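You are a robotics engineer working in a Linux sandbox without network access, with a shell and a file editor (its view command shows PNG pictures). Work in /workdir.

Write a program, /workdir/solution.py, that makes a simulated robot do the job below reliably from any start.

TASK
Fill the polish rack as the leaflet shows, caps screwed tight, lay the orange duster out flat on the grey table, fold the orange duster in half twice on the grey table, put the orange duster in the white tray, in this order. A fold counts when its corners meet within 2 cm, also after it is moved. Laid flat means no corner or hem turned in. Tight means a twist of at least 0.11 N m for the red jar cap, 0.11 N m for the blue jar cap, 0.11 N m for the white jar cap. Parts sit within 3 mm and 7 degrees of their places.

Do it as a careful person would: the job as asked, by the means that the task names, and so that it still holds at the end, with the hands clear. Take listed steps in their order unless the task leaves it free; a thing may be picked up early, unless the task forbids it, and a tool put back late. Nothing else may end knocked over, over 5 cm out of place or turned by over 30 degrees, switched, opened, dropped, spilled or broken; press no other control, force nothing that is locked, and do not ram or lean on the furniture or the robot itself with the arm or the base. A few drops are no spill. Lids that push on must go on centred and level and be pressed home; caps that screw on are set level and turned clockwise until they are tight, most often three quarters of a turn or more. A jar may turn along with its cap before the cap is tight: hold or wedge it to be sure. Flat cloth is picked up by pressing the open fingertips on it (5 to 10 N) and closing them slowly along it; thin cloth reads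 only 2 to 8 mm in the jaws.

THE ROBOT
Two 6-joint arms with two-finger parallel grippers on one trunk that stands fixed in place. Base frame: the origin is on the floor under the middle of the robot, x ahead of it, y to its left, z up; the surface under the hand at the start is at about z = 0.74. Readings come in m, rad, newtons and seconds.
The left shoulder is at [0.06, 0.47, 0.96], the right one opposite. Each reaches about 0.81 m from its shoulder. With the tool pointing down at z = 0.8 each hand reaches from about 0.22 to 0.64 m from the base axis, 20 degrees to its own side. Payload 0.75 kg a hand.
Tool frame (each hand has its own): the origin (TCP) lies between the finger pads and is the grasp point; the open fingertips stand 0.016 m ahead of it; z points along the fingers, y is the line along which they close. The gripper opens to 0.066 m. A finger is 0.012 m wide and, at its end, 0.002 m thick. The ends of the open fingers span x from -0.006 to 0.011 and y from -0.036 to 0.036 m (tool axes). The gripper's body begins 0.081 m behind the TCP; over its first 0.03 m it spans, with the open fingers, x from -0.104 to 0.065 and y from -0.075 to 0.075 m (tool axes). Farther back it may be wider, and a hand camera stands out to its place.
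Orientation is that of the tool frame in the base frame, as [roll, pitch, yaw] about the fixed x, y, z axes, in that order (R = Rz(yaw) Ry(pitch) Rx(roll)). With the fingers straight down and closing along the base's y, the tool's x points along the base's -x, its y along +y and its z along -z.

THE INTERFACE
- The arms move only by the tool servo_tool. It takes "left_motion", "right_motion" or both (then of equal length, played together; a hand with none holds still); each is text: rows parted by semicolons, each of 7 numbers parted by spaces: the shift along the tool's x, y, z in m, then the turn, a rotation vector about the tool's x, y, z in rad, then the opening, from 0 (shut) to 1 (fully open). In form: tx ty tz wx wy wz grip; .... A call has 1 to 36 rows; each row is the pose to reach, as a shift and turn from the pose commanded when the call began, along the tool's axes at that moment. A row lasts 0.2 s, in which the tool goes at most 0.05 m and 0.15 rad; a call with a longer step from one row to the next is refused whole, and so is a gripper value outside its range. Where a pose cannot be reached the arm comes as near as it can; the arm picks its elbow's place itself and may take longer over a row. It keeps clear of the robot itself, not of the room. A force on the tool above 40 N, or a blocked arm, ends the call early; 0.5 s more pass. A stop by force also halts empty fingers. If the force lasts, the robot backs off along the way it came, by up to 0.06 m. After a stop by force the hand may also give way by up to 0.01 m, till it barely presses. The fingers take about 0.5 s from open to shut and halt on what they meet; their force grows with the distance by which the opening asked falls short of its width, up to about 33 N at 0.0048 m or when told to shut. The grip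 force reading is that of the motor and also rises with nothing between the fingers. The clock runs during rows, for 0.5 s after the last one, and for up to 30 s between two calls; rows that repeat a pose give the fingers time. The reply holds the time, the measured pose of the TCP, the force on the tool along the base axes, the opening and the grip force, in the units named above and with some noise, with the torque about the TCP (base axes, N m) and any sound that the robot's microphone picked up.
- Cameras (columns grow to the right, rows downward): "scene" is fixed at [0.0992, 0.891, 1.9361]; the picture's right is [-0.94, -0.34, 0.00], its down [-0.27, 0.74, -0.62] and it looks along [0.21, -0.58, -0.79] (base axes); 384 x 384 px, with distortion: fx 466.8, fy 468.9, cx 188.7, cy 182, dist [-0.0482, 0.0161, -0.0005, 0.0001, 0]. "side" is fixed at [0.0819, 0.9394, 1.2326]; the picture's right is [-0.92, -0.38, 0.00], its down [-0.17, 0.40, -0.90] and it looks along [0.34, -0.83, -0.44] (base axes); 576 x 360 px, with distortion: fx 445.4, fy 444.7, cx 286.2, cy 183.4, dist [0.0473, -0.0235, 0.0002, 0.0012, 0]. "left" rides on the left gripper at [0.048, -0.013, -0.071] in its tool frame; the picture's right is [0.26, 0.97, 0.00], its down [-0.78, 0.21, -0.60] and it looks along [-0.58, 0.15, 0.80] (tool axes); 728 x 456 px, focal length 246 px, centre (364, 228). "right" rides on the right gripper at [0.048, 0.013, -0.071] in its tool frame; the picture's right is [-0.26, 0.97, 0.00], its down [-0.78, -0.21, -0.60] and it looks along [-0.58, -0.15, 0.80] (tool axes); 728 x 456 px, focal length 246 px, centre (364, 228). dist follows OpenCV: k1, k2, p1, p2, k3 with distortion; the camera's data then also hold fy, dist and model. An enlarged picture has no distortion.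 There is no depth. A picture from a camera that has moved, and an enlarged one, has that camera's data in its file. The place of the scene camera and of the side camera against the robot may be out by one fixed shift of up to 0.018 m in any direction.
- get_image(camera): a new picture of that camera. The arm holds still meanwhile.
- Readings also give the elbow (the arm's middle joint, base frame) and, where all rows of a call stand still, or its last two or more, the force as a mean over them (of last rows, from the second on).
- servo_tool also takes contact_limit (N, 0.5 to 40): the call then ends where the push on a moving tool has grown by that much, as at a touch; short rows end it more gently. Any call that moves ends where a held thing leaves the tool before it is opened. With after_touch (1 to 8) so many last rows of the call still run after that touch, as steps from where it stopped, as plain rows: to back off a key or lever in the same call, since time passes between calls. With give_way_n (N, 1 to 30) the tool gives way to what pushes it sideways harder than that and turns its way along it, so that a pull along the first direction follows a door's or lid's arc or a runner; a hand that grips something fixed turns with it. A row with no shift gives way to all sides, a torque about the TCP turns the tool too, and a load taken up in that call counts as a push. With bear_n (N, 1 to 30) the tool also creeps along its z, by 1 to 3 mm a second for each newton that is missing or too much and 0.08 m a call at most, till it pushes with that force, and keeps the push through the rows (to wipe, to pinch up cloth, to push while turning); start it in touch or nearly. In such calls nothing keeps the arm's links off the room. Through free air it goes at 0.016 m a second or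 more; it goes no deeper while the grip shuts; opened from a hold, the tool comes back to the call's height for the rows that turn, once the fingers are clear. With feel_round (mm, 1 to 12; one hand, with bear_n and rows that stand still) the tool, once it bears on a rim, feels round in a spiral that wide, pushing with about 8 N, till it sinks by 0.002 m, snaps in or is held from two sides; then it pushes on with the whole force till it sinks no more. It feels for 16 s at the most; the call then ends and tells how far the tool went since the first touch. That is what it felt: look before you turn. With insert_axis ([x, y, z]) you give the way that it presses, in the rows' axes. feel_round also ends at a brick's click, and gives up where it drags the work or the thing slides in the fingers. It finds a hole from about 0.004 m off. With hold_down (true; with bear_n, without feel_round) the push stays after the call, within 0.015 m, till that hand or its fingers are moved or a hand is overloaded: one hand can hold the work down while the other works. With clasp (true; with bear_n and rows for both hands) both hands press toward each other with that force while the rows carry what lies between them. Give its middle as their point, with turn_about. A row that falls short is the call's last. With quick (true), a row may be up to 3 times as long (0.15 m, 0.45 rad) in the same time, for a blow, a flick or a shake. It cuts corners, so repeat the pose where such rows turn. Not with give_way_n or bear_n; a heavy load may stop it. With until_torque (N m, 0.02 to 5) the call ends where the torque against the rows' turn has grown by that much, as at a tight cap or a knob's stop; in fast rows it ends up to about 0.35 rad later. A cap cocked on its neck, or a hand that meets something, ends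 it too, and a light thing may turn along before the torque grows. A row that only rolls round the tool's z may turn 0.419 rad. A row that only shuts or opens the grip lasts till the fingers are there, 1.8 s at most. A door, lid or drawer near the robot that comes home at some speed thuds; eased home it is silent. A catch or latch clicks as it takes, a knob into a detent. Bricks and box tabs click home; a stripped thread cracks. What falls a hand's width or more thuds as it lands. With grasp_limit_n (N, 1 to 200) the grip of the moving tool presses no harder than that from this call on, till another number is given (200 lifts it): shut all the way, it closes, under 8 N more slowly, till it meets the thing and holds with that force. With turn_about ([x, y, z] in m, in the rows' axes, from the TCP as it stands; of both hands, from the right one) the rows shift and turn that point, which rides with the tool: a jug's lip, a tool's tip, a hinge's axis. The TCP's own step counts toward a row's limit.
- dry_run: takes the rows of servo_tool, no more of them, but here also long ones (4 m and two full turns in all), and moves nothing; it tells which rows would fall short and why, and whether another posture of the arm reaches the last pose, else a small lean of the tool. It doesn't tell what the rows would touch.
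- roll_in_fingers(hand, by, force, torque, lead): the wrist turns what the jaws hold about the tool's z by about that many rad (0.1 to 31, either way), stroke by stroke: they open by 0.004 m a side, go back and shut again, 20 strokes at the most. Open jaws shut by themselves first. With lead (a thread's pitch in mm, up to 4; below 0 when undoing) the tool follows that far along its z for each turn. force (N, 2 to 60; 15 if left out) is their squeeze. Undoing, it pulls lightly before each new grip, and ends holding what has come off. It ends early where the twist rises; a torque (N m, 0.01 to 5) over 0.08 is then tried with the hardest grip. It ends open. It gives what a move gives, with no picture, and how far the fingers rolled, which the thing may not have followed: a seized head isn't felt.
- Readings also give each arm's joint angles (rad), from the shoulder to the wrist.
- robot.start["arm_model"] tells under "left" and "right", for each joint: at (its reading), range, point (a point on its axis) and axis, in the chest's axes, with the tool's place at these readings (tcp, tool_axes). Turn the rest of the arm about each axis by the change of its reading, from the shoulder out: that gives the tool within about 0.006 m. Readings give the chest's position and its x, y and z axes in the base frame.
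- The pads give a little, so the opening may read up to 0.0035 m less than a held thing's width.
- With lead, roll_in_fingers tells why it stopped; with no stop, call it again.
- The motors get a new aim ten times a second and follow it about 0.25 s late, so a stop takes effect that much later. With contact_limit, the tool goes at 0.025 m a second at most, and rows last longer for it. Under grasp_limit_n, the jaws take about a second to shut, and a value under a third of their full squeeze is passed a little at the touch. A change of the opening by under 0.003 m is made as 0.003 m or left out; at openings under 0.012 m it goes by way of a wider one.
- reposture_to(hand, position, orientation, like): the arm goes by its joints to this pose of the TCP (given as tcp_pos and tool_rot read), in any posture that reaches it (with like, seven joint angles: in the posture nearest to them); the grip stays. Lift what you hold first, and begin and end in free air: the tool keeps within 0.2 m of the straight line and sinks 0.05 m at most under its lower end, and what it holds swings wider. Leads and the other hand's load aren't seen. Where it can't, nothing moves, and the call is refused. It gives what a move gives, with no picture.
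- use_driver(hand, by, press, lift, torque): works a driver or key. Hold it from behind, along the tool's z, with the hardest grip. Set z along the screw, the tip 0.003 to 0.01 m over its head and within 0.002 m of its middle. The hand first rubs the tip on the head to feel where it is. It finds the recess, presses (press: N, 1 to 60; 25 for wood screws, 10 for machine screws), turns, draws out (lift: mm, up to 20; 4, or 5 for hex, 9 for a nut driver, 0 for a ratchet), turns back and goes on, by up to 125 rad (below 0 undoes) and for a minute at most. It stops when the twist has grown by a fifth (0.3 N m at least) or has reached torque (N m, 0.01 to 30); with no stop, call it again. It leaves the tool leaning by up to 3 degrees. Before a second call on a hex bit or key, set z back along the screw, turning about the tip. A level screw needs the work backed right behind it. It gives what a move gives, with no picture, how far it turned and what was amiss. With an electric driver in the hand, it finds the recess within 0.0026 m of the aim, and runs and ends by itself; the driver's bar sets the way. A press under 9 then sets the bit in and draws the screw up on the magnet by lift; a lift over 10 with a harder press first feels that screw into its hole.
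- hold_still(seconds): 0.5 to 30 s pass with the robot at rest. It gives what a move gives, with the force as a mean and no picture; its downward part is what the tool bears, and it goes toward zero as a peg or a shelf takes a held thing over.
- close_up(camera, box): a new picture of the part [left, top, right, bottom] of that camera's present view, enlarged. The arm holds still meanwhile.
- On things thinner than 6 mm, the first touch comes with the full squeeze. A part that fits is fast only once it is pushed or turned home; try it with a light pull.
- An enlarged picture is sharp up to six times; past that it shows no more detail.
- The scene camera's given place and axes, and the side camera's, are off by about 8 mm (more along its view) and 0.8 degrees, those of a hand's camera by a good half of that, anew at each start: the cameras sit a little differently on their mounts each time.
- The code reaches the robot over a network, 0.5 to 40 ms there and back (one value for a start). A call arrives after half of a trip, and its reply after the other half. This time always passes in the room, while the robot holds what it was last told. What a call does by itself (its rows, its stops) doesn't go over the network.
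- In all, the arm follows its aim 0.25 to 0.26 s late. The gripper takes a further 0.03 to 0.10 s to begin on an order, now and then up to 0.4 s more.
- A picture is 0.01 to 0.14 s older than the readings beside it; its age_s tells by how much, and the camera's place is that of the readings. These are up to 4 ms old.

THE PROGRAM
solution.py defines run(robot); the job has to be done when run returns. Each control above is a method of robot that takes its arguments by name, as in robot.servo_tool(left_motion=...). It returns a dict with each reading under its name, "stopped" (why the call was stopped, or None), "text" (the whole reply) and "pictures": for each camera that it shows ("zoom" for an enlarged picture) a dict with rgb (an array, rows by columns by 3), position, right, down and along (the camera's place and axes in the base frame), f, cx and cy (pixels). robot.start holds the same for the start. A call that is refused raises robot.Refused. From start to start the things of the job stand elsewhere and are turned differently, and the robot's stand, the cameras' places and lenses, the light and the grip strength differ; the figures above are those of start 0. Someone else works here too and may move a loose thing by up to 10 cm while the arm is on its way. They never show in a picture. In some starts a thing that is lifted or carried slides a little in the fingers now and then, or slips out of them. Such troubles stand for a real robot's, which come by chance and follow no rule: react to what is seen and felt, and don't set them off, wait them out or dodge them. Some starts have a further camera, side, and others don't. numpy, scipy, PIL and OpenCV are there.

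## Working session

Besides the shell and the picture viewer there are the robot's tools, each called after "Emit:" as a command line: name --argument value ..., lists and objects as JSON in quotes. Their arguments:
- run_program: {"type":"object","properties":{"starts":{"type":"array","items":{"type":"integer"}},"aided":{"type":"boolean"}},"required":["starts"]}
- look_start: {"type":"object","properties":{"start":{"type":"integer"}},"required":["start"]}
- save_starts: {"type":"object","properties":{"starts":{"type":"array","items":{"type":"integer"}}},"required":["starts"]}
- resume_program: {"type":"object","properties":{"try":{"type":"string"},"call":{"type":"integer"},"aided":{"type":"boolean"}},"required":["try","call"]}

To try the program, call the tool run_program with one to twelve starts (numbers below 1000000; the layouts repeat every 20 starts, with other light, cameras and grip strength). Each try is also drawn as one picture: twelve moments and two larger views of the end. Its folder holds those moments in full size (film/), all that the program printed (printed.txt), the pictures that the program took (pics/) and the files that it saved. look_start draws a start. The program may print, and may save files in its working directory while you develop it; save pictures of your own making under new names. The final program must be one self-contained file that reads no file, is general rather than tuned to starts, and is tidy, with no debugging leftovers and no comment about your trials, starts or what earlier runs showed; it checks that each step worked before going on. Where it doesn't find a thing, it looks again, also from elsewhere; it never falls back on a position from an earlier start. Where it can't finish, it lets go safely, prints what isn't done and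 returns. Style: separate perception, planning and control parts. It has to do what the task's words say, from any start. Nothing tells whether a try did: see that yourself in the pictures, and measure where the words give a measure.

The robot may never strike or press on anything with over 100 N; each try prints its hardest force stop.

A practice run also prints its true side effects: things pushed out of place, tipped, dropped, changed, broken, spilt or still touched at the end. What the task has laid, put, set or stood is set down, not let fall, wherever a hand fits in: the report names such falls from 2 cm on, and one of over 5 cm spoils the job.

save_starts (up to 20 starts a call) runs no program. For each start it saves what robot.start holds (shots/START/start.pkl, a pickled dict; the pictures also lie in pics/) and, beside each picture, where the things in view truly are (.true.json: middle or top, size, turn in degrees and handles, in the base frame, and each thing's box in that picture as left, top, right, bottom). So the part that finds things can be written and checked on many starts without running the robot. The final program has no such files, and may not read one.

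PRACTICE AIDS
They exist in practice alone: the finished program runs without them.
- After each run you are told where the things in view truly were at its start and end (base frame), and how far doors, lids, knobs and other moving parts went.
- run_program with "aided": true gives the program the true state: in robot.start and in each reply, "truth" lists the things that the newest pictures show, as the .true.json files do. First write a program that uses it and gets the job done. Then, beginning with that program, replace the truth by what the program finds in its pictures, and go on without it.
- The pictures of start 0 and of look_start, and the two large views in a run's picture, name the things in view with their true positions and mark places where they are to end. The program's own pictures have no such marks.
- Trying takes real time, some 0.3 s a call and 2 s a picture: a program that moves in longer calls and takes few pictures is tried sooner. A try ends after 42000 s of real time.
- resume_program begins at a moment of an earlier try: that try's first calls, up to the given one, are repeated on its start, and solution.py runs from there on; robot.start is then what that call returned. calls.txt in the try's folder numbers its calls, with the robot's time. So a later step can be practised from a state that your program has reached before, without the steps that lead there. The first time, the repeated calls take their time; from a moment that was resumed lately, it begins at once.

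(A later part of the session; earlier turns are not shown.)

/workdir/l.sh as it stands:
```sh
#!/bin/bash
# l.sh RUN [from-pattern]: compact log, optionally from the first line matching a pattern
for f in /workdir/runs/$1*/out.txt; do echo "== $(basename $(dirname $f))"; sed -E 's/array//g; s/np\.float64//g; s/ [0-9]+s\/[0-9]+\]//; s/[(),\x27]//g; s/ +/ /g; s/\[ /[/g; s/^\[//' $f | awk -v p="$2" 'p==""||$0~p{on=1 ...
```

```bash
cd /workdir && cat src/l_cloth_job.py
```

```text
RIDGE_E, ALONG, INNER, WIDTH2, TILT2, SHORT, ASIDE, END_Z, END_LEAN, TOW_H, SKEW, DEPTH2, WIDTH1, DEPTH1 = 0.002, 0.05, 0.044, 0.054, 0.12, 0.048, 0.002, 0.022, 0.6, 0.055, 0.35, 0.005, 0.044, 0.005
NIP = 0.03
MAT_SIZE = (0.27, 0.29, MAT - TABLE)
# The hands' way when they lay the duster down, as distance to go and height: its lower hem is dragged out first.
DRAW = [(0.275, 0.235), (0.235, 0.215), (0.19, 0.19), (0.15, 0.15), (0.11, 0.11), (0.075, 0.075), (0.04, 0.04), (0.0, 0.016)]
# The same for the duster that hangs from its middle line, with the hands' lean.
DRAW_DOUBLED = [(0.2, 0.146, 0.21), (0.16, 0.124, 0.32), (0.11, 0.096, 0.42), (0.07, 0.071, 0.56), (0.035, 0.043, 0.7), (0.0, 0.016, 0.7)]


class DusterWork:
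    """Lays the duster out flat between the mat and the dish, folds it twice and puts it in the tray."""

    def __init__(self, bench):
        self.bench, self.body = bench, bench.body
        self.left, self.right = self.arms = bench.body.arms
        self.mat = self.edge = self.front = self.homes = self.trail = None

    def boxes(self):
        placed = [(self.bench.rack, RACK_SIZE), (self.bench.rack @ pose(position=POCKET_X * X), (0.046, 0.245, 0.068)),
                  (self.mat, MAT_SIZE), (self.bench.dish, DISH.size), (self.bench.tray, TRAY.size)]
        return [box for box in placed if box[0] is not None]

    def zone(self):
        return along_outline(rectangle(self.front[0] + SIDE / 2, self.front[1], 0.32, 0.3, TABLE), 0.05)[0]

    def free_corner(self):
        """Where the table's near edge meets the line of the mat's right edge."""
        for side, aside in itertools.product((None, X, -Y), (0.23, 0.3)):
            start = at_height(self.bench.rack[:3, 3], TABLE) - [0.13, aside - 0.04, 0]
            view = self.bench.view_of(self.left, start + rectangle(-0.06, 0.02, 0.24, 0.2, 0), side)
            runs = [bare_run(view, start, direction) for direction in (-X, Y)]
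            if None not in runs and 0.05 < runs[0] < 0.3 and runs[1] < aside - 0.04:
                return start + [-runs[0], runs[1], 0]
        raise Setback("the free part of the table was not found")

    def slide(self, pattern, frame, goal):
        """Takes the dish or the tray by its right wall and slides it to a goal; returns where it then stands."""
        for _ in range(3):
            ahead = heading(wrap(bearing(frame[:3, 0]), 2 * np.pi / pattern.turns))
            turn = wrap(bearing(goal[:3, 0]) - bearing(ahead), 2 * np.pi / pattern.turns)
            if norm((goal - frame)[:2, 3]) < 0.018 and abs(turn) < 0.09:
                break
            motion = pose(rot(turn * Z), at_height(goal[:3, 3] - rot(turn * Z) @ frame[:3, 3], 0))
            inward = np.cross(Z, ahead)
            inner = at_height(frame[:3, 3] - (pattern.size[1] / 2 - 0.018) * inward - 0.06 * ahead, TABLE + 0.011)
            options = pinch_stances(self.right, inner, inward, 0, 0.032, [], turn)
            hold = min(options, key=lambda option: option[0] + 9 * (not usable(self.right, motion @ option[1], [])))[1]
            self.hover({self.right: hold}, 0.06, 0.032)
            self.body.move({self.right: hold}, speed=0.06, rest=1)
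            self.body.set_grip([self.right], 0, grasp_limit_n=25)
            self.body.move({self.right: shifted(hold, 0.004 * Z)}, speed=0.03, pressing=True)
            self.body.move({self.right: shifted(motion @ hold, 0.004 * Z)}, speed=0.06, turn_rate=0.25, pressing=True)
            self.body.move({self.right: motion @ hold}, speed=0.03, rest=1, pressing=True)
            self.body.set_grip([self.right], 0.024)
            self.withdraw({self.right: UPRIGHT})
            frame = self.bench.locate(pattern, goal[:3, 3])
        return frame

    def make_room(self):
        """Finds the place for the duster, and slides the dish aside if that is too narrow."""
        self.edge, mat_side = self.free_corner()[:2]
        self.mat = pose(position=[self.edge + 0.21, mat_side + MAT_SIZE[1] / 2, TABLE])
        self.bench.dish = self.bench.locate(DISH, self.bench.dish[:3, 3])
        self.bench.tray = self.bench.locate(TRAY, [self.edge + 0.39, mat_side - 0.52, TABLE])
        self.homes = self.bench.dish, self.bench.tray
        left_side = min(mat_side, 0.23)
        x, y = self.bench.dish[:2, 3]
        if apply(self.bench.dish, DISH.box())[:, 1].max() > left_side - 0.375:
            aside = pose(position=[min(x, self.edge + 0.135), left_side - 0.4 - DISH.size[1] / 2, TABLE])
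            self.bench.dish = self.slide(DISH, self.bench.dish, aside)
        y = left_side - 0.2
        farthest = min(arm.shoulder[0] + np.sqrt(0.67 ** 2 - (abs(y - arm.shoulder[1]) - SIDE / 2) ** 2) for arm in self.arms)
        self.front = np.array([max(self.edge + 0.03, min(0.33, farthest - SIDE)), y, TABLE])

    def put_back(self):
        """Slides the tray and the dish to where they stood."""
        dish, tray = self.homes
        self.bench.tray = self.slide(TRAY, self.bench.locate(TRAY, self.bench.tray[:3, 3]), tray)
        self.bench.dish = self.slide(DISH, self.bench.locate(DISH, self.bench.dish[:3, 3]), dish)
        if max(norm((frame - home)[:2, 3]) for frame, home in zip((self.bench.dish, self.bench.tray), self.homes)) > 0.04:
            raise Setback("the dish or the tray is not back in its place")

    def survey(self, points=None, z=TABLE + THICKNESS):
        """The duster's outline, from views of both hands, until all of it has been seen."""
        points, views = self.zone() if points is None else points, []
        for arm in [self.right, self.left] * 3:
            if norm((np.mean(points, axis=0) - arm.shoulder)[:2]) < 0.78:
                views.append(self.bench.view_of(arm, points))
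            spread = Spread(views, z) if views else None
            if spread is None or spread.area < 0.1 * SIDE ** 2:
                points = along_outline(rectangle(self.front[0] + 0.2, 0.25 * arm.sense, 0.4, 0.5, TABLE), 0.06)[0]
            elif len(views) > 1 and not len(spread.unseen):
                return spread
            else:
                points = np.vstack([spread.unseen[::3], spread.outline[::100 if len(spread.unseen) else 20]])
        if spread.area < 0.1 * SIDE ** 2:
            raise Setback("the duster was not found")
        return spread

    def glide(self, ways, **options):
        """Takes the fingertips through waypoints, each a point with a yaw and the lean that is wished there."""
        paths = {arm: [] for arm in ways}
        for waypoints in zip(*ways.values()):
            options_now = {arm: stances(arm, *waypoint, self.boxes(), 60 if len(ways) > 1 else 1)
                           for arm, waypoint in zip(ways, waypoints)}
            for arm, frame in cheapest(options_now)[0].items():
                paths[arm].append(frame)
        for _ in range(3):
            stopped = self.body.follow(paths, **options)
            if not stopped:
                return
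            if "left the tool" not in stopped:
                break
            self.check_hold(ways)
            passed = np.argmin([norm(frame[:3, 3] - arm.tool[:3, 3]) for frame in paths[arm]])
            paths = {arm: frames[passed:] for arm, frames in paths.items()}
        raise Setback("a move with the duster was cut short")

    def withdraw(self, aways):
        """Takes the hands up and a little to the side."""
        self.glide({arm: [(tip_of(arm.tool) + step, yaw_of(arm.tool), lean_of(arm.tool))
                          for step in (0.015 * away + 0.02 * Z, 0.025 * away + 0.08 * Z)] for arm, away in aways.items()}, speed=0.12)

    def hover(self, goals, height=0.06, opening=FULL_OPENING):
        others = {arm: parking(arm) for arm in self.arms if arm not in goals}
        self.body.move({arm: shifted(frame, height * Z) for arm, frame in goals.items()} | others, grip=opening / FULL_OPENING)

    def pinch(self, goals, width, depth, thickest, roll=0.0):
        """Presses the open fingertips down and closes them slowly along the cloth."""
        goals = {arm: shifted(frame, (TABLE - apply(frame, [[0, y, FINGERTIP] for y in (-width / 2, width / 2)])[:, 2].min()) * Z)
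                 for arm, frame in goals.items()}
        self.body.move({arm: shifted(frame, 0.03 * Z) for arm, frame in goals.items()}, speed=0.1, grip=width / FULL_OPENING)
        self.body.move({arm: shifted(frame, 0.012 * Z) for arm, frame in goals.items()}, speed=0.08, rest=1)
        for arm, frame in goals.items():
            self.body.line_up(arm, FINGERTIP * Z, tip_of(frame), -Z, 0.0015)
        self.body.move({arm: shifted(frame, -depth * Z) for arm, frame in goals.items()}, speed=0.05, rest=1, pressing=True)
        gaps = [*np.arange(width - 0.008, 0.012, -0.008), 0, 0]
        closing = [[0, 0, 0, 0, 0, roll * min(1, (width - gap) / (width - 0.018)), gap / FULL_OPENING] for gap in gaps]
        if self.body.servo({arm: closing for arm in goals}, grasp_limit_n=FULL_FORCE)["stopped"]:
            self.body.set_grip(list(goals), 0)
        self.check_hold(goals, thickest)

    def check_hold(self, arms, thickest=0.03):
        for arm in arms:
            if not 0.0012 < arm.opening < thickest:
                raise Setback(f"the {arm.side} hand has no good hold of the duster")

    def let_go(self):
        """Lowers what the hands hold onto the table, opens them and lifts them clear."""
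        holding = [arm for arm in self.arms if arm.grip == 0 and arm.opening > 0.0012 and tip_of(arm.tool)[2] > TABLE + 0.05]
        with contextlib.suppress(Setback):
            if holding:
                self.glide({arm: [(within_reach(arm, at_height(tip_of(arm.tool), TABLE + 0.045)), yaw_of(arm.tool), lean_of(arm.tool))]
                            for arm in holding}, speed=0.1)
        self.body.set_grip(self.arms, 0.045)
        for arm in self.arms:
            with contextlib.suppress(Setback):
                if tip_of(arm.tool)[2] < TABLE + 0.08:
                    self.withdraw({arm: -0.5 * arm.sense * Y})

    def draw_out(self, arm):
        """Lifts the duster by the hand that holds it, and lays it down in a line that runs away from the robot."""
        yaw = yaw_of(arm.tool)

        def over(x, z):
            return within_reach(arm, self.front + [x + 0.01, arm.sense * (0.08 - 0.55 * x), z]), yaw, UPRIGHT

        self.glide({arm: [(at_height(tip_of(arm.tool), TABLE + height), yaw, UPRIGHT) for height in (0.2, 0.38)]})
        self.check_hold([arm])
        self.glide({arm: [over(0.03, 0.38)]}, rest=2)
        self.glide({arm: [over(*step) for step in ((0.05, 0.3), (0.1, 0.22), (0.15, 0.14), (0.21, 0.07), (0.26, 0.035))]}, speed=0.15)
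        self.body.set_grip([arm], 0.035)
        self.withdraw({arm: UPRIGHT})

    def take_from(self, box, attempt):
        """Takes the duster out of the dish or the tray, if it lies there; later attempts reach deeper, nearer its middle."""
        heap = Spread([self.bench.view_of(self.right, apply(box, DISH.box(0.04)))], TABLE + 0.03)
        if heap.area < 0.05 * SIDE ** 2 or np.abs(apply(inv(box), heap.centre)[:2]).max() > 0.11:
            return False
        outward = heap.outline[np.argmax(norm(heap.outline - heap.centre))] - heap.centre
        local = np.clip(apply(inv(box), heap.centre + 0.4 * 0.6 ** attempt * outward), -0.062, 0.062)
        tip = at_height(apply(box, local), TABLE + max(0.005, 0.011 - 0.003 * attempt))
        goals = cheapest({self.right: pinch_stances(self.right, tip, np.cross(outward, Z), 0.8, 0, self.boxes()[:2])})[0]
        self.hover(goals, 0.09, 0.05)
        self.body.move(goals, speed=0.06, pressing=True)
        self.body.set_grip([self.right], 0, 4, grasp_limit_n=FULL_FORCE)
        self.check_hold(goals)
        self.draw_out(self.right)
        return True

    def shake_open(self, spread):
        """Pinches only the top layer with one hand, so that any folds fall open, and draws the duster out from there."""
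        indices, likeness = spread.tips()
        tips = spread.at(indices[np.argsort(-likeness)])
        places = [spread.centre + share * (tip - spread.centre) for share in (0.4, 0.7) for tip in tips] + [spread.centre]
        pile = THICKNESS * SIDE ** 2 / spread.area
        for place in filter(spread.covers, places):
            arm = min(self.arms, key=lambda arm: norm(arm.shoulder - place))
            outward = heading(bearing(place - spread.centre))
            try:
                goals = cheapest({arm: pinch_stances(arm, at_height(place - 0.015 * outward, TABLE), -outward, 1.5, NIP, self.boxes())})[0]
            except Setback:
                continue
            self.hover(goals)
            self.pinch(goals, NIP, 0.009 - min(pile, 0.016), 0.04)
            return self.draw_out(arm)
        raise Setback("the duster lies out of reach")

    def lay_by_hem(self, goals, length, offset):
        """Lifts the duster by a hem in both hands, lets it hang out, and draws it onto the table toward the robot."""
        self.hover(goals)
        self.pinch(goals, PINCH_WIDTH, 0.005, 0.014)
        tips, yaws = {arm: tip_of(arm.tool) for arm in goals}, {arm: yaw_of(arm.tool) for arm in goals}
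        span, middle = tips[self.left] - tips[self.right], sum(tips.values()) / 2
        turn, height = wrap(np.pi / 2 - bearing(span)), 0.29 if abs(offset) < 0.01 else 0.33
        twists = {arm: wrap(np.pi / 2 - yaws[arm] - turn, np.pi) + 0.2 * arm.sense for arm in goals}

        def waypoint(arm, centre, share=1.0, landing=0.0):
            gap = norm(span) + min(1, 3 * share) * max(0, length - norm(span))
            toward = arm.sense * heading(bearing(span) + share * turn)
            lean = (0.35 * share + 4 * max(0, 0.21 - gap)) * toward
            return (centre - gap / 2 * toward, yaws[arm] + share * turn + (share + landing) / 2 * twists[arm],
                    lean + landing * (0.65 * heading(0.2 * arm.sense) - 0.35 * toward))

        end = self.front + [0.014, offset, 0]
        run = min(within_reach(arm, waypoint(arm, end + [0.3, 0, height])[0])[0] for arm in goals) - end[0]
        top = end + [run, 0, height]
        lift = [(middle + (top - middle) * [share ** 2, share ** 2, np.sin(share * np.pi / 2)], share) for share in np.arange(1, 8) / 7]
        self.glide({arm: [waypoint(arm, *step) for step in lift] for arm in goals}, speed=0.15, rest=3)
        self.check_hold(goals)
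        draw = [(end + [x * run / 0.3, 0, z], 1, min(1, 1.15 - 4 * x)) for x, z in DRAW]
        self.glide({arm: [waypoint(arm, *step) for step in draw] for arm in goals}, speed=0.12)
        self.open_on_table({arm: -heading(0.2 * arm.sense) for arm in goals})

    def open_on_table(self, aways):
        """Opens the hands that have laid a hem down, and draws them back over it."""
        self.body.move({arm: shifted(arm.tool, 0.004 * Z) for arm in aways}, speed=0.02, grip=0.035 / FULL_OPENING, rest=2)
        self.withdraw(aways)

    def lies_ready(self, spread):
        """Whether the duster lies flat on the bare table, and near enough to its place for both hands."""
        return (spread.is_rectangle(SIDE, SIDE, 0.011) and abs(bearing(spread.axis(X))) < 0.4
                and clearance(spread.outline, self.boxes()) > 0.004 and spread.outline[:, 0].min() > self.edge
                and norm((spread.centre - self.front - SIDE / 2 * X)[:2]) < 0.055)

    def spread_out(self, folded):
        """Takes the duster from where it is and lays it out again and again, until it is flat."""
        boxes, takes, stalls, area = [self.bench.dish], 0, 0, 0.0
        for _ in range(40):
            try:
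                if boxes and self.take_from(boxes[0], takes):
                    takes = 0
                boxes = []
                spread = self.survey()
                if self.lies_ready(spread):
                    return spread
                stalls, area = (stalls + 1) * (abs(spread.area - area) < 0.04 * SIDE ** 2), spread.area
                boxes = [box for box in (self.bench.dish, self.bench.tray) if np.abs(apply(inv(box), spread.centre)[:2]).max() < 0.1]
                if boxes:
                    continue
                stuck = folded or stalls >= (2 if area < 0.95 * SIDE ** 2 else 4)
                plan = None if stuck else plan_hem_pinch(self.arms, spread, self.boxes())
                if plan:
                    self.lay_by_hem(*plan)
                else:
                    self.shake_open(spread)
                    folded, stalls = False, 0
            except Setback as setback:
                print(f"Trying again, as {setback}.")
                takes += bool(boxes)
                self.let_go()
        raise Setback("the duster would not lie flat")

    def fold_once(self, spread):
        """Pinches up the middle line with both hands, so that the halves hang side by side, and lays them down."""
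        far_left, far_right, near_left, near_right = corners = spread.corners()
        leftward = unit(far_left + near_left - far_right - near_right)
        away = np.cross(leftward, Z)
        closing = rot(-SKEW * Z) @ away
        middle, turn = at_height(corners.mean(axis=0) + RIDGE_E * away, TABLE), -bearing(away)
        goals = cheapest({arm: pinch_stances(arm, middle - 0.105 * arm.sense * leftward + WIDTH1 / 2 * closing, closing, 0,
                                             WIDTH1, self.boxes(), turn) for arm in self.arms})[0]
        self.hover(goals)
        self.pinch(goals, WIDTH1, DEPTH1, 0.012, -SKEW)
        tips, yaws = {arm: tip_of(arm.tool) for arm in goals}, {arm: yaw_of(arm.tool) for arm in goals}
        span, end = norm(tips[self.left] - tips[self.right]), np.array([max(0.315, self.edge + 0.025), self.front[1] + 0.028, TABLE])

        def waypoint(arm, x, z, lean):
            return within_reach(arm, end + [x, -arm.sense * span / 2, z]), yaws[arm] + turn, lean * X + 0.3 * arm.sense * Y

        self.glide({arm: [(at_height(tips[arm], TABLE + z), yaws[arm], lean_of(arm.tool)) for z in (0.06, 0.15)] for arm in goals}, speed=0.1)
        self.check_hold(goals)
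        self.glide({arm: [waypoint(arm, 0.2, 0.16, 0.21)] for arm in goals}, speed=0.12, rest=2)
        self.glide({arm: [waypoint(arm, *step) for step in DRAW_DOUBLED] for arm in goals}, speed=0.1)
        self.open_on_table({arm: -X for arm in goals})
        strip = self.survey(along_outline(rectangle(end[0] + SIDE / 4, end[1], 0.18, 0.3, TABLE), 0.05)[0], TABLE + 2 * THICKNESS)
        if not strip.is_rectangle(0.131, SIDE, 0.016):
            raise Setback("the first fold is not true")
        return strip

    def far_left_corner(self, expected):
        """The far left corner of the folded duster and the way its far hem runs, as the left hand sees them."""
        around = expected + rectangle(-0.06, -0.02, 0.2, 0.14, 0)
        for side in (Y, None):
            self.body.move({self.left: vantage(self.left, around, side)}, grip=1, rest=1)
            end = Spread([self.body.look(self.left)], TABLE + 0.007).left_end(expected)
            if end is not None:
                self.body.move({self.left: parking(self.left)})
                return end
        raise Setback("the left end of the duster is not where it was")

    def fold_twice(self, strip):
        """Pinches the right end, draws the duster toward that arm's side, and takes this end over to the other one."""
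        arm, (far_left, far_right, near_left, near_right) = self.right, strip.corners()
        way = unit(far_left + near_left - far_right - near_right)
        hem = strip.edge(far_right + ALONG * np.cross(Z, way), way)
        goals = cheapest({arm: pinch_stances(arm, at_height(hem + INNER * way, TABLE), way, 0, WIDTH2, self.boxes(), 0,
                                             (TILT2, 0.3, 0.2))})[0]
        self.hover(goals)
        self.pinch(goals, WIDTH2, DEPTH2, 0.013)
        tip, yaw, lean = tip_of(arm.tool), yaw_of(arm.tool), lean_of(arm.tool)
        room = strip.centre[1] - apply(self.bench.dish, DISH.box())[:, 1].max()
        back = np.clip(room - 0.065, 0, 0.16) * way
        self.glide({arm: [(tip + step, yaw, lean) for step in (0.04 * Z, 0.065 * Z - 0.4 * back, 0.08 * Z - back + 0.03 * way)]}, speed=0.1, rest=1)
        self.check_hold(goals)
        corner, onward = self.far_left_corner(far_left - back)
        start, end = tip - back, at_height(corner + (ALONG + ASIDE) * np.cross(Z, onward) - SHORT * onward, TABLE + END_Z)
        turn = wrap(bearing(onward) - bearing(way))

        def waypoint(share):
            rise = 0.1 * (np.sin(np.pi * share) if share < 0.5 else 2 * np.sqrt(share * (1 - share)))
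            return start + share * (end - start) + rise * Z, yaw + share * turn, (1 - share) * lean - share * END_LEAN * onward

        self.glide({arm: [waypoint(share) for share in (0.3, 0.45, 0.6, 0.7, 0.8, 0.9, 0.96)]}, speed=0.11)
        self.check_hold(goals)
        self.glide({arm: [waypoint(1)]}, speed=0.06)
        self.open_on_table({arm: onward})
        self.trail = np.cross(onward, Z)
        return self.survey_stack(corner - SIDE / 4 * (onward + self.trail))

    def shove(self, stack, turn, place):
        """Presses the open fingertips lightly on the folded duster, turns it and slides it to a place."""
        arm, start, end = self.right, at_height(stack.centre, TABLE + 0.011), at_height(place, TABLE + 0.011)
        way = [(start + share ** 2 * (end - start), arm.bearing_to(end) - turn * max(0, 1 - 1.8 * share), UPRIGHT) for share in np.linspace(0, 1, 8)]
        goals = cheapest({arm: stances(arm, *way[0], self.boxes(), 1)})[0]
        self.hover(goals, 0.05, 0.05)
        self.body.move({arm: shifted(goals[arm], 0.013 * Z)}, speed=0.08, rest=1)
        self.body.move(goals, speed=0.03, rest=1, pressing=True)
        self.glide({arm: way[1:]}, speed=0.08, pressing=True)
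        self.withdraw({arm: UPRIGHT})

    def tow(self, stack):
        """Lifts the duster by the crease of its first fold and draws it over the tray's left wall, so that it never hangs."""
        arm, tray = self.right, self.bench.tray
        crease = stack.edge(stack.centre - SIDE / 4 * self.trail, self.trail)
        goals = cheapest({arm: pinch_stances(arm, at_height(crease + 0.039 * self.trail, TABLE + 0.02), self.trail, 0, 0.05,
                                             self.boxes(), 0, (0.7, 0.6, 0.5))})[0]
        self.hover(goals)
        self.pinch(goals, 0.05, 0.002, 0.02)
        tip, yaw = at_height(tip_of(arm.tool), TABLE), yaw_of(arm.tool)
        ahead = heading(wrap(bearing(tray[:3, 0]), np.pi / 2))
        back = np.cross(Z, ahead)
        lane, turn = at_height(tray[:3, 3] - 0.015 * ahead, TABLE), wrap(bearing(back) - bearing(self.trail))
        steps = [(0.107, TOW_H), (0.05, TOW_H), (0.0, TOW_H - 0.008), (-0.045, 0.038), (-0.065, 0.03)]
        way = [(lane + y * back + z * Z, yaw + turn, 0.7 * back) for y, z in steps if y < (tip - lane) @ back]
        self.glide({arm: [(tip + 0.04 * Z, yaw, 0.7 * self.trail), *way]}, speed=0.08)
        self.check_hold(goals)
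        self.open_on_table({arm: -back})
        self.trail = back

    def survey_stack(self, place, z=TABLE):
        stack = self.survey(along_outline(rectangle(*place[:2], 0.2, 0.2, z), 0.04)[0], z + 3 * THICKNESS)
        self.trail = stack.axis(self.trail)
        if not stack.is_rectangle(0.13, 0.13, 0.022):
            raise Setback("the folded duster is not square")
        return stack

    def put_away(self, stack):
        dish_far = apply(self.bench.dish, DISH.box())[:, 0].max()
        near = pose(rot(-0.1 * Z), [dish_far + 0.132, self.bench.dish[1, 3], TABLE])
        self.bench.tray = self.slide(TRAY, self.bench.locate(TRAY, self.bench.tray[:3, 3]), near)
        place = self.bench.tray[:3, 3] + [-0.04, 0.265, 0]
        place[0] = min(place[0], self.right.shoulder[0] + np.sqrt(0.645 ** 2 - (place[1] - self.right.shoulder[1]) ** 2))
        for _ in range(4):
            turn, off = wrap(np.pi / 2 - 0.1 - bearing(self.trail)), norm((stack.centre - place)[:2])
            if abs(turn) < 0.2 and off < 0.02:
                break
            self.shove(stack, turn, place)
            trail, self.trail = self.trail, rot(turn * Z) @ self.trail
            stack = self.survey_stack(place)
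            if off > 0.1 and norm((stack.centre - place)[:2]) > 0.8 * off:
                self.trail = stack.axis(trail)
        self.tow(stack)
        self.bench.tray = self.bench.locate(TRAY, self.bench.tray[:3, 3])
        stack = self.survey_stack(self.bench.tray[:3, 3], TABLE + 0.004)
        if np.abs(apply(inv(self.bench.tray), stack.outline)[:, :2]).max() > TRAY.size[0] / 2 - 0.003:
            raise Setback("the duster is not within the tray's walls")

    def fold_and_put_away(self):
        """Does the three steps in their order, and begins anew with laying out whenever one of them goes wrong."""
        for attempt in range(10):
            spread = self.spread_out(attempt > 0)
            try:
                return self.put_away(self.fold_twice(self.fold_once(spread)))
            except Setback as setback:
                print(f"Laying the duster out again, as {setback}.")
                self.let_go()
        raise Setback("the duster would not stay folded")

    def finish(self):
        self.make_room()
        try:
            self.fold_and_put_away()
        finally:
            self.let_go()
            self.put_back()
```

```bash
cd /workdir && ls runs | tail -14; cat exp/a2.py exp/lg.py; ./l.sh 100_start520 make_room | cut -c1-170 | head -90
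```

```text
098_start432
099_start432
100_start520
100_start521
100_start522
100_start523
100_start524
100_start526
100_start529
100_start531
100_start533
100_start535
100_start538
100_start539
# full job, then the cloth sequence again and again until the time cap
exec(open('/workdir/exp/lg.py').read())
def again(w):
    for attempt in range(20):
        spread=w.spread_out(attempt>0)
        try: w.put_away(w.fold_twice(w.fold_once(spread))); say('DONE',offs())
        except Setback as e: say('FAIL',D.stage,e); w.let_go()
DusterWork.fold_and_put_away=again
DusterWork.put_back=lambda w:None
DusterWork.let_go_=DusterWork.let_go
def main(robot):
    begin(robot)
    try: job(robot)
    except Cap: say('cap')
# compact logging of the whole job
exec(open('/workdir/exp/ck.py').read())
DusterWork.check_hold=_ch
for kv in globals().get('P','').split(','):
    if kv: globals()[kv.split('=')[0]]=float(kv.split('=')[1])
D.order=None; D.stage='spread'
def has_truth(): return 'orange duster' in D.truth
def label():
    C=C4(); o=np.argsort(-C[:,1]); L=sorted(o[:2],key=lambda i:C[i,2]); R=sorted(o[2:],key=lambda i:C[i,2]); return [L[0],L[1],R[1],R[0]]
def offs():
    C=C4()[D.order]; d=C-C[0]; t=D.truth['orange duster']; r=unit((C.mean(0)-t['centre'])*[1,1,0]); out=rot(np.pi/4*Z)@r; side=rot(-np.pi/4*Z)@r
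    return 'out',I(d@out)[1:],'side',I(d@side)[1:],'z',I(d[1:,2]),'MAX',I(norm((C[:,None]-C)[...,:2]).max())
_survey=DusterWork.survey
def _sv(sp,w,*a,**k):
    hx.dump((D.views,C4() if has_truth() else None,w,D.stage,D.order,a),'v/%04ds.spr'%D.n); c=sp.centre; h={'spread':.2,'f1':.16}.get(D.stage,.11)
    chart_png(D.views,sp,c[:2]-h,c[:2]+h,sp.outline[0,2]); r=(D.stage,'a%.3f'%(sp.area/SIDE**2),spans(sp))
    if not has_truth(): return r
    if D.stage=='spread': return r[:2]+(spans(sp)[:4],'z',I(ordered(C4())[:,2]-.743))
    if D.stage=='f1': D.order=label(); C=C4()[D.order]; return r+('L',I(C[1]-C[0]),'R',I(C[2]-C[3]))
    return r+offs()
def _pl(r,*a): return ''
def stage(name,tag,ck=None):
    f=getattr(DusterWork,name)
    def g(w,*a):
        D.stage=tag
        if ck: w.sp=a[0] if a and isinstance(a[0],Spread) else None; w.order=D.order; checkpoint('%s%d'%(ck,D.n),w)
        return f(w,*a)
    setattr(DusterWork,name,g)
_say=say
def say(*a):
    if not (a[0] in('plan_hem_pinch','fold_once','checkpoint') or a[-1] is None): _say(*a)
stage('spread_out','spread','sp'); stage('fold_once','f1','flat'); stage('fold_twice','f2','strip'); stage('put_away','shove','stack'); stage('tow','tow','staged')
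watch('pinch',lambda r,w,G,*a:[float(mm(x.opening)) for x in G],DusterWork)
watch('slide',lambda r,w,p,f,g:(p.name,I((g-f)[:2,3]),'miss',I((r-g)[:2,3])),DusterWork)
watch('far_left_corner',lambda r,w,e:(I(r[0]-e)[:2],round(dg(bearing(r[1]))),float(mm(w.right.opening))),DusterWork)
watch('make_room',lambda r,w:(I([w.edge,w.mat[1,3]-.145]),'front',I(w.front[:2]),'dish',fl(w.homes[0]),'tray',fl(w.homes[1])),DusterWork)
_oot=DusterWork.open_on_table
def _o(w,aw):
    if D.stage in('f2','tow'): say('end',[(describe(a.tool),I(tip_of(a.tool)[2]-TABLE),float(mm(a.opening))) for a in aw])
    _oot(w,aw)
DusterWork.open_on_table=_o
def seat_line(w,p):
    if not D.truth: return None
    if p.form is not CAP: e=seat_error(p); return p.name[:6],e[0],round(wrap(e[1],90)),e[2]
    t=D.truth[p.name.replace('cap','jar cap')]; j=D.truth[p.pocket+' compound jar']; return p.name[:5],mm(np.subtract(t['centre'],j['centre'])),t['tilt']
_put=RackWork.put_in
def _pi(w,p):
    checkpoint('part%d'%D.n,w); _put(w,p); D.seats=getattr(D,'seats',[])+[seat_line(w,p)]
    if p is w.parts[-1]: say('SEATS',D.seats)
RackWork.put_in=_pi

class Cap(BaseException): pass
_cl=Body.call
def _capped(s,control,**kw):
    if time.time()-D.t0>60*globals().get('MINUTES',100) and D.stage=='spread': raise Cap()
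    return _cl(s,control,**kw)
Body.call=_capped
_ss=DusterWork.survey_stack
def _ss2(w,place,z=TABLE):
    try: return _ss(w,place,z)
    finally:
        if globals().get('ZOOM') and D.stage in('f2','tow'):
            sp=Spread(D.views,z+.012); v=sp.centre+.045*(w.trail*-1*0+0); C=C4().mean(0); T=D.truth['orange duster']['centre']; q=sp.centre+(C-T)*[.7,.7,0]
            with contextlib.suppress(Setback):
                P=q+rectangle(0,0,.08,.08,0); w.body.move({w.right:vantage(w.right,P),w.left:parking(w.left)},grip=1,rest=1); hx.dump(([w.body.look(w.right,P,.01)],C4(),w,D.stage,D.order,sp.centre,T),'v/%04dz.zpr'%D.n)
DusterWork.survey_stack=_ss2
== 100_start520
419 make_room [252 208] front [330 8] dish [400.8 -206.3] y4 tray [658.2 -306.5] y-6
433 survey spread a0.287 [177 200 69 118] z [0 0 0 0]
440 pinch [2.3 3.4]
502 survey spread a0.790 [250 176 270 275] z [1 3 7 0]
509 pinch [2.7 7.6]
520 survey spread a1.011 [264 271 270 261] z [0 4 3 0]
525 pinch Setback the left hand has no good hold of the duster
525 FAIL f1 the left hand has no good hold of the duster
538 survey spread a1.004 [262 265 266 265] z [0 5 3 0]
545 pinch [4.2]
555 survey spread a0.388 [147 71 216 229] z [7 0 10 0]
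562 pinch Setback the left hand has no good hold of the duster
562 PRINT Trying again as the left hand has no good hold of the duster.
570 survey spread a0.384 [138 82 206 213] z [6 0 14 0]
576 pinch [3.0 3.0]
588 survey spread a0.593 [188 131 269 269] z [0 4 0 4]
593 pinch [5.3 3.0]
604 survey spread a1.020 [264 270 270 266] z [0 0 11 0]
609 pinch [4.2 4.2]
627 call servo_tool {} stopped in row 4 right hand: the force on the tool passed its limit at 40 N the readings are from after the stop; the commanded pose is now the mea
627 FAIL f1 a move with the duster was cut short
638 survey spread a0.262 [74 117 208 165] z [0 1 0 37]
645 pinch [7.2]
655 survey spread a0.356 [222 145 192 113] z [5 1 6 6]
660 pinch [4.6 3.0]
677 call servo_tool {} stopped in row 7 right hand: the held thing left the tool; the commanded pose is now the measured one []
677 PRINT Trying again as the right hand has no good hold of the duster.
690 survey spread a0.556 [251 186 186 139] z [6 0 7 7]
697 pinch [1.9 2.7]
698 call servo_tool {} stopped in row 5 left hand: the held thing left the tool; the commanded pose is now the measured one []
698 PRINT Trying again as the left hand has no good hold of the duster.
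709 survey spread a0.622 [268 264 183 127] z [6 0 0 0]
716 pinch [3.0 3.0]
744 survey spread a1.020 [268 271 274 266] z [0 2 0 0]
752 pinch [4.2 3.8]
795 survey f1 a0.431 [118 125 265 232 284 268] L [-78 -32 33] R [2 20 9]
795 FAIL f1 the first fold is not true
806 survey spread a0.448 [119 130 267 235] z [0 2 33 2]
811 pinch [4.2]
820 survey spread a0.318 [94 150 161 210] z [3 0 1 0]
826 pinch [6.5 4.2]
835 call servo_tool {} stopped in row 13 right hand: the held thing left the tool; the commanded pose is now the measured one []
835 PRINT Trying again as the right hand has no good hold of the duster.
843 survey spread a0.400 [87 135 199 223] z [0 6 0 6]
853 pinch [4.9 1.9]
855 call servo_tool {} stopped in row 3 right hand: the arm was blocked; the commanded pose is now the measured one []
855 PRINT Trying again as a move with the duster was cut short.
863 survey spread a0.214 [64 42 201 171] z [13 33 -1 33]
870 pinch [8.0 2.7]
884 survey spread a0.454 [154 227 269 101] z [0 9 17 9]
891 pinch [2.7 2.7]
906 survey spread a0.998 [268 268 272 256] z [0 0 11 0]
913 pinch [2.7 2.7]
924 survey spread a1.031 [268 272 270 268] z [0 0 9 0]
929 pinch [4.2 4.2]
972 survey f1 a0.332 [54 50 231 237 241 238] L [-112 -9 9] R [30 21 4]
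972 FAIL f1 the first fold is not true
984 survey spread a0.320 [43 46 228 245] z [0 7 9 3]
989 pinch [4.2]
999 survey spread a0.398 [216 112 201 119] z [13 20 7 2]
1006 pinch [3.8 6.8]
1071 survey spread a0.574 [133 234 279 236] z [14 14 2 12]
1077 pinch Setback the right hand has no good hold of the duster
1077 PRINT Trying again as the right hand has no good hold of the duster.
1089 survey spread a0.576 [126 212 282 244] z [11 11 10 15]
1096 pinch [2.7 3.8]
1111 survey spread a0.866 [269 204 272 255] z [2 0 1 15]
1118 pinch [2.7 3.0]
1118 cap
```

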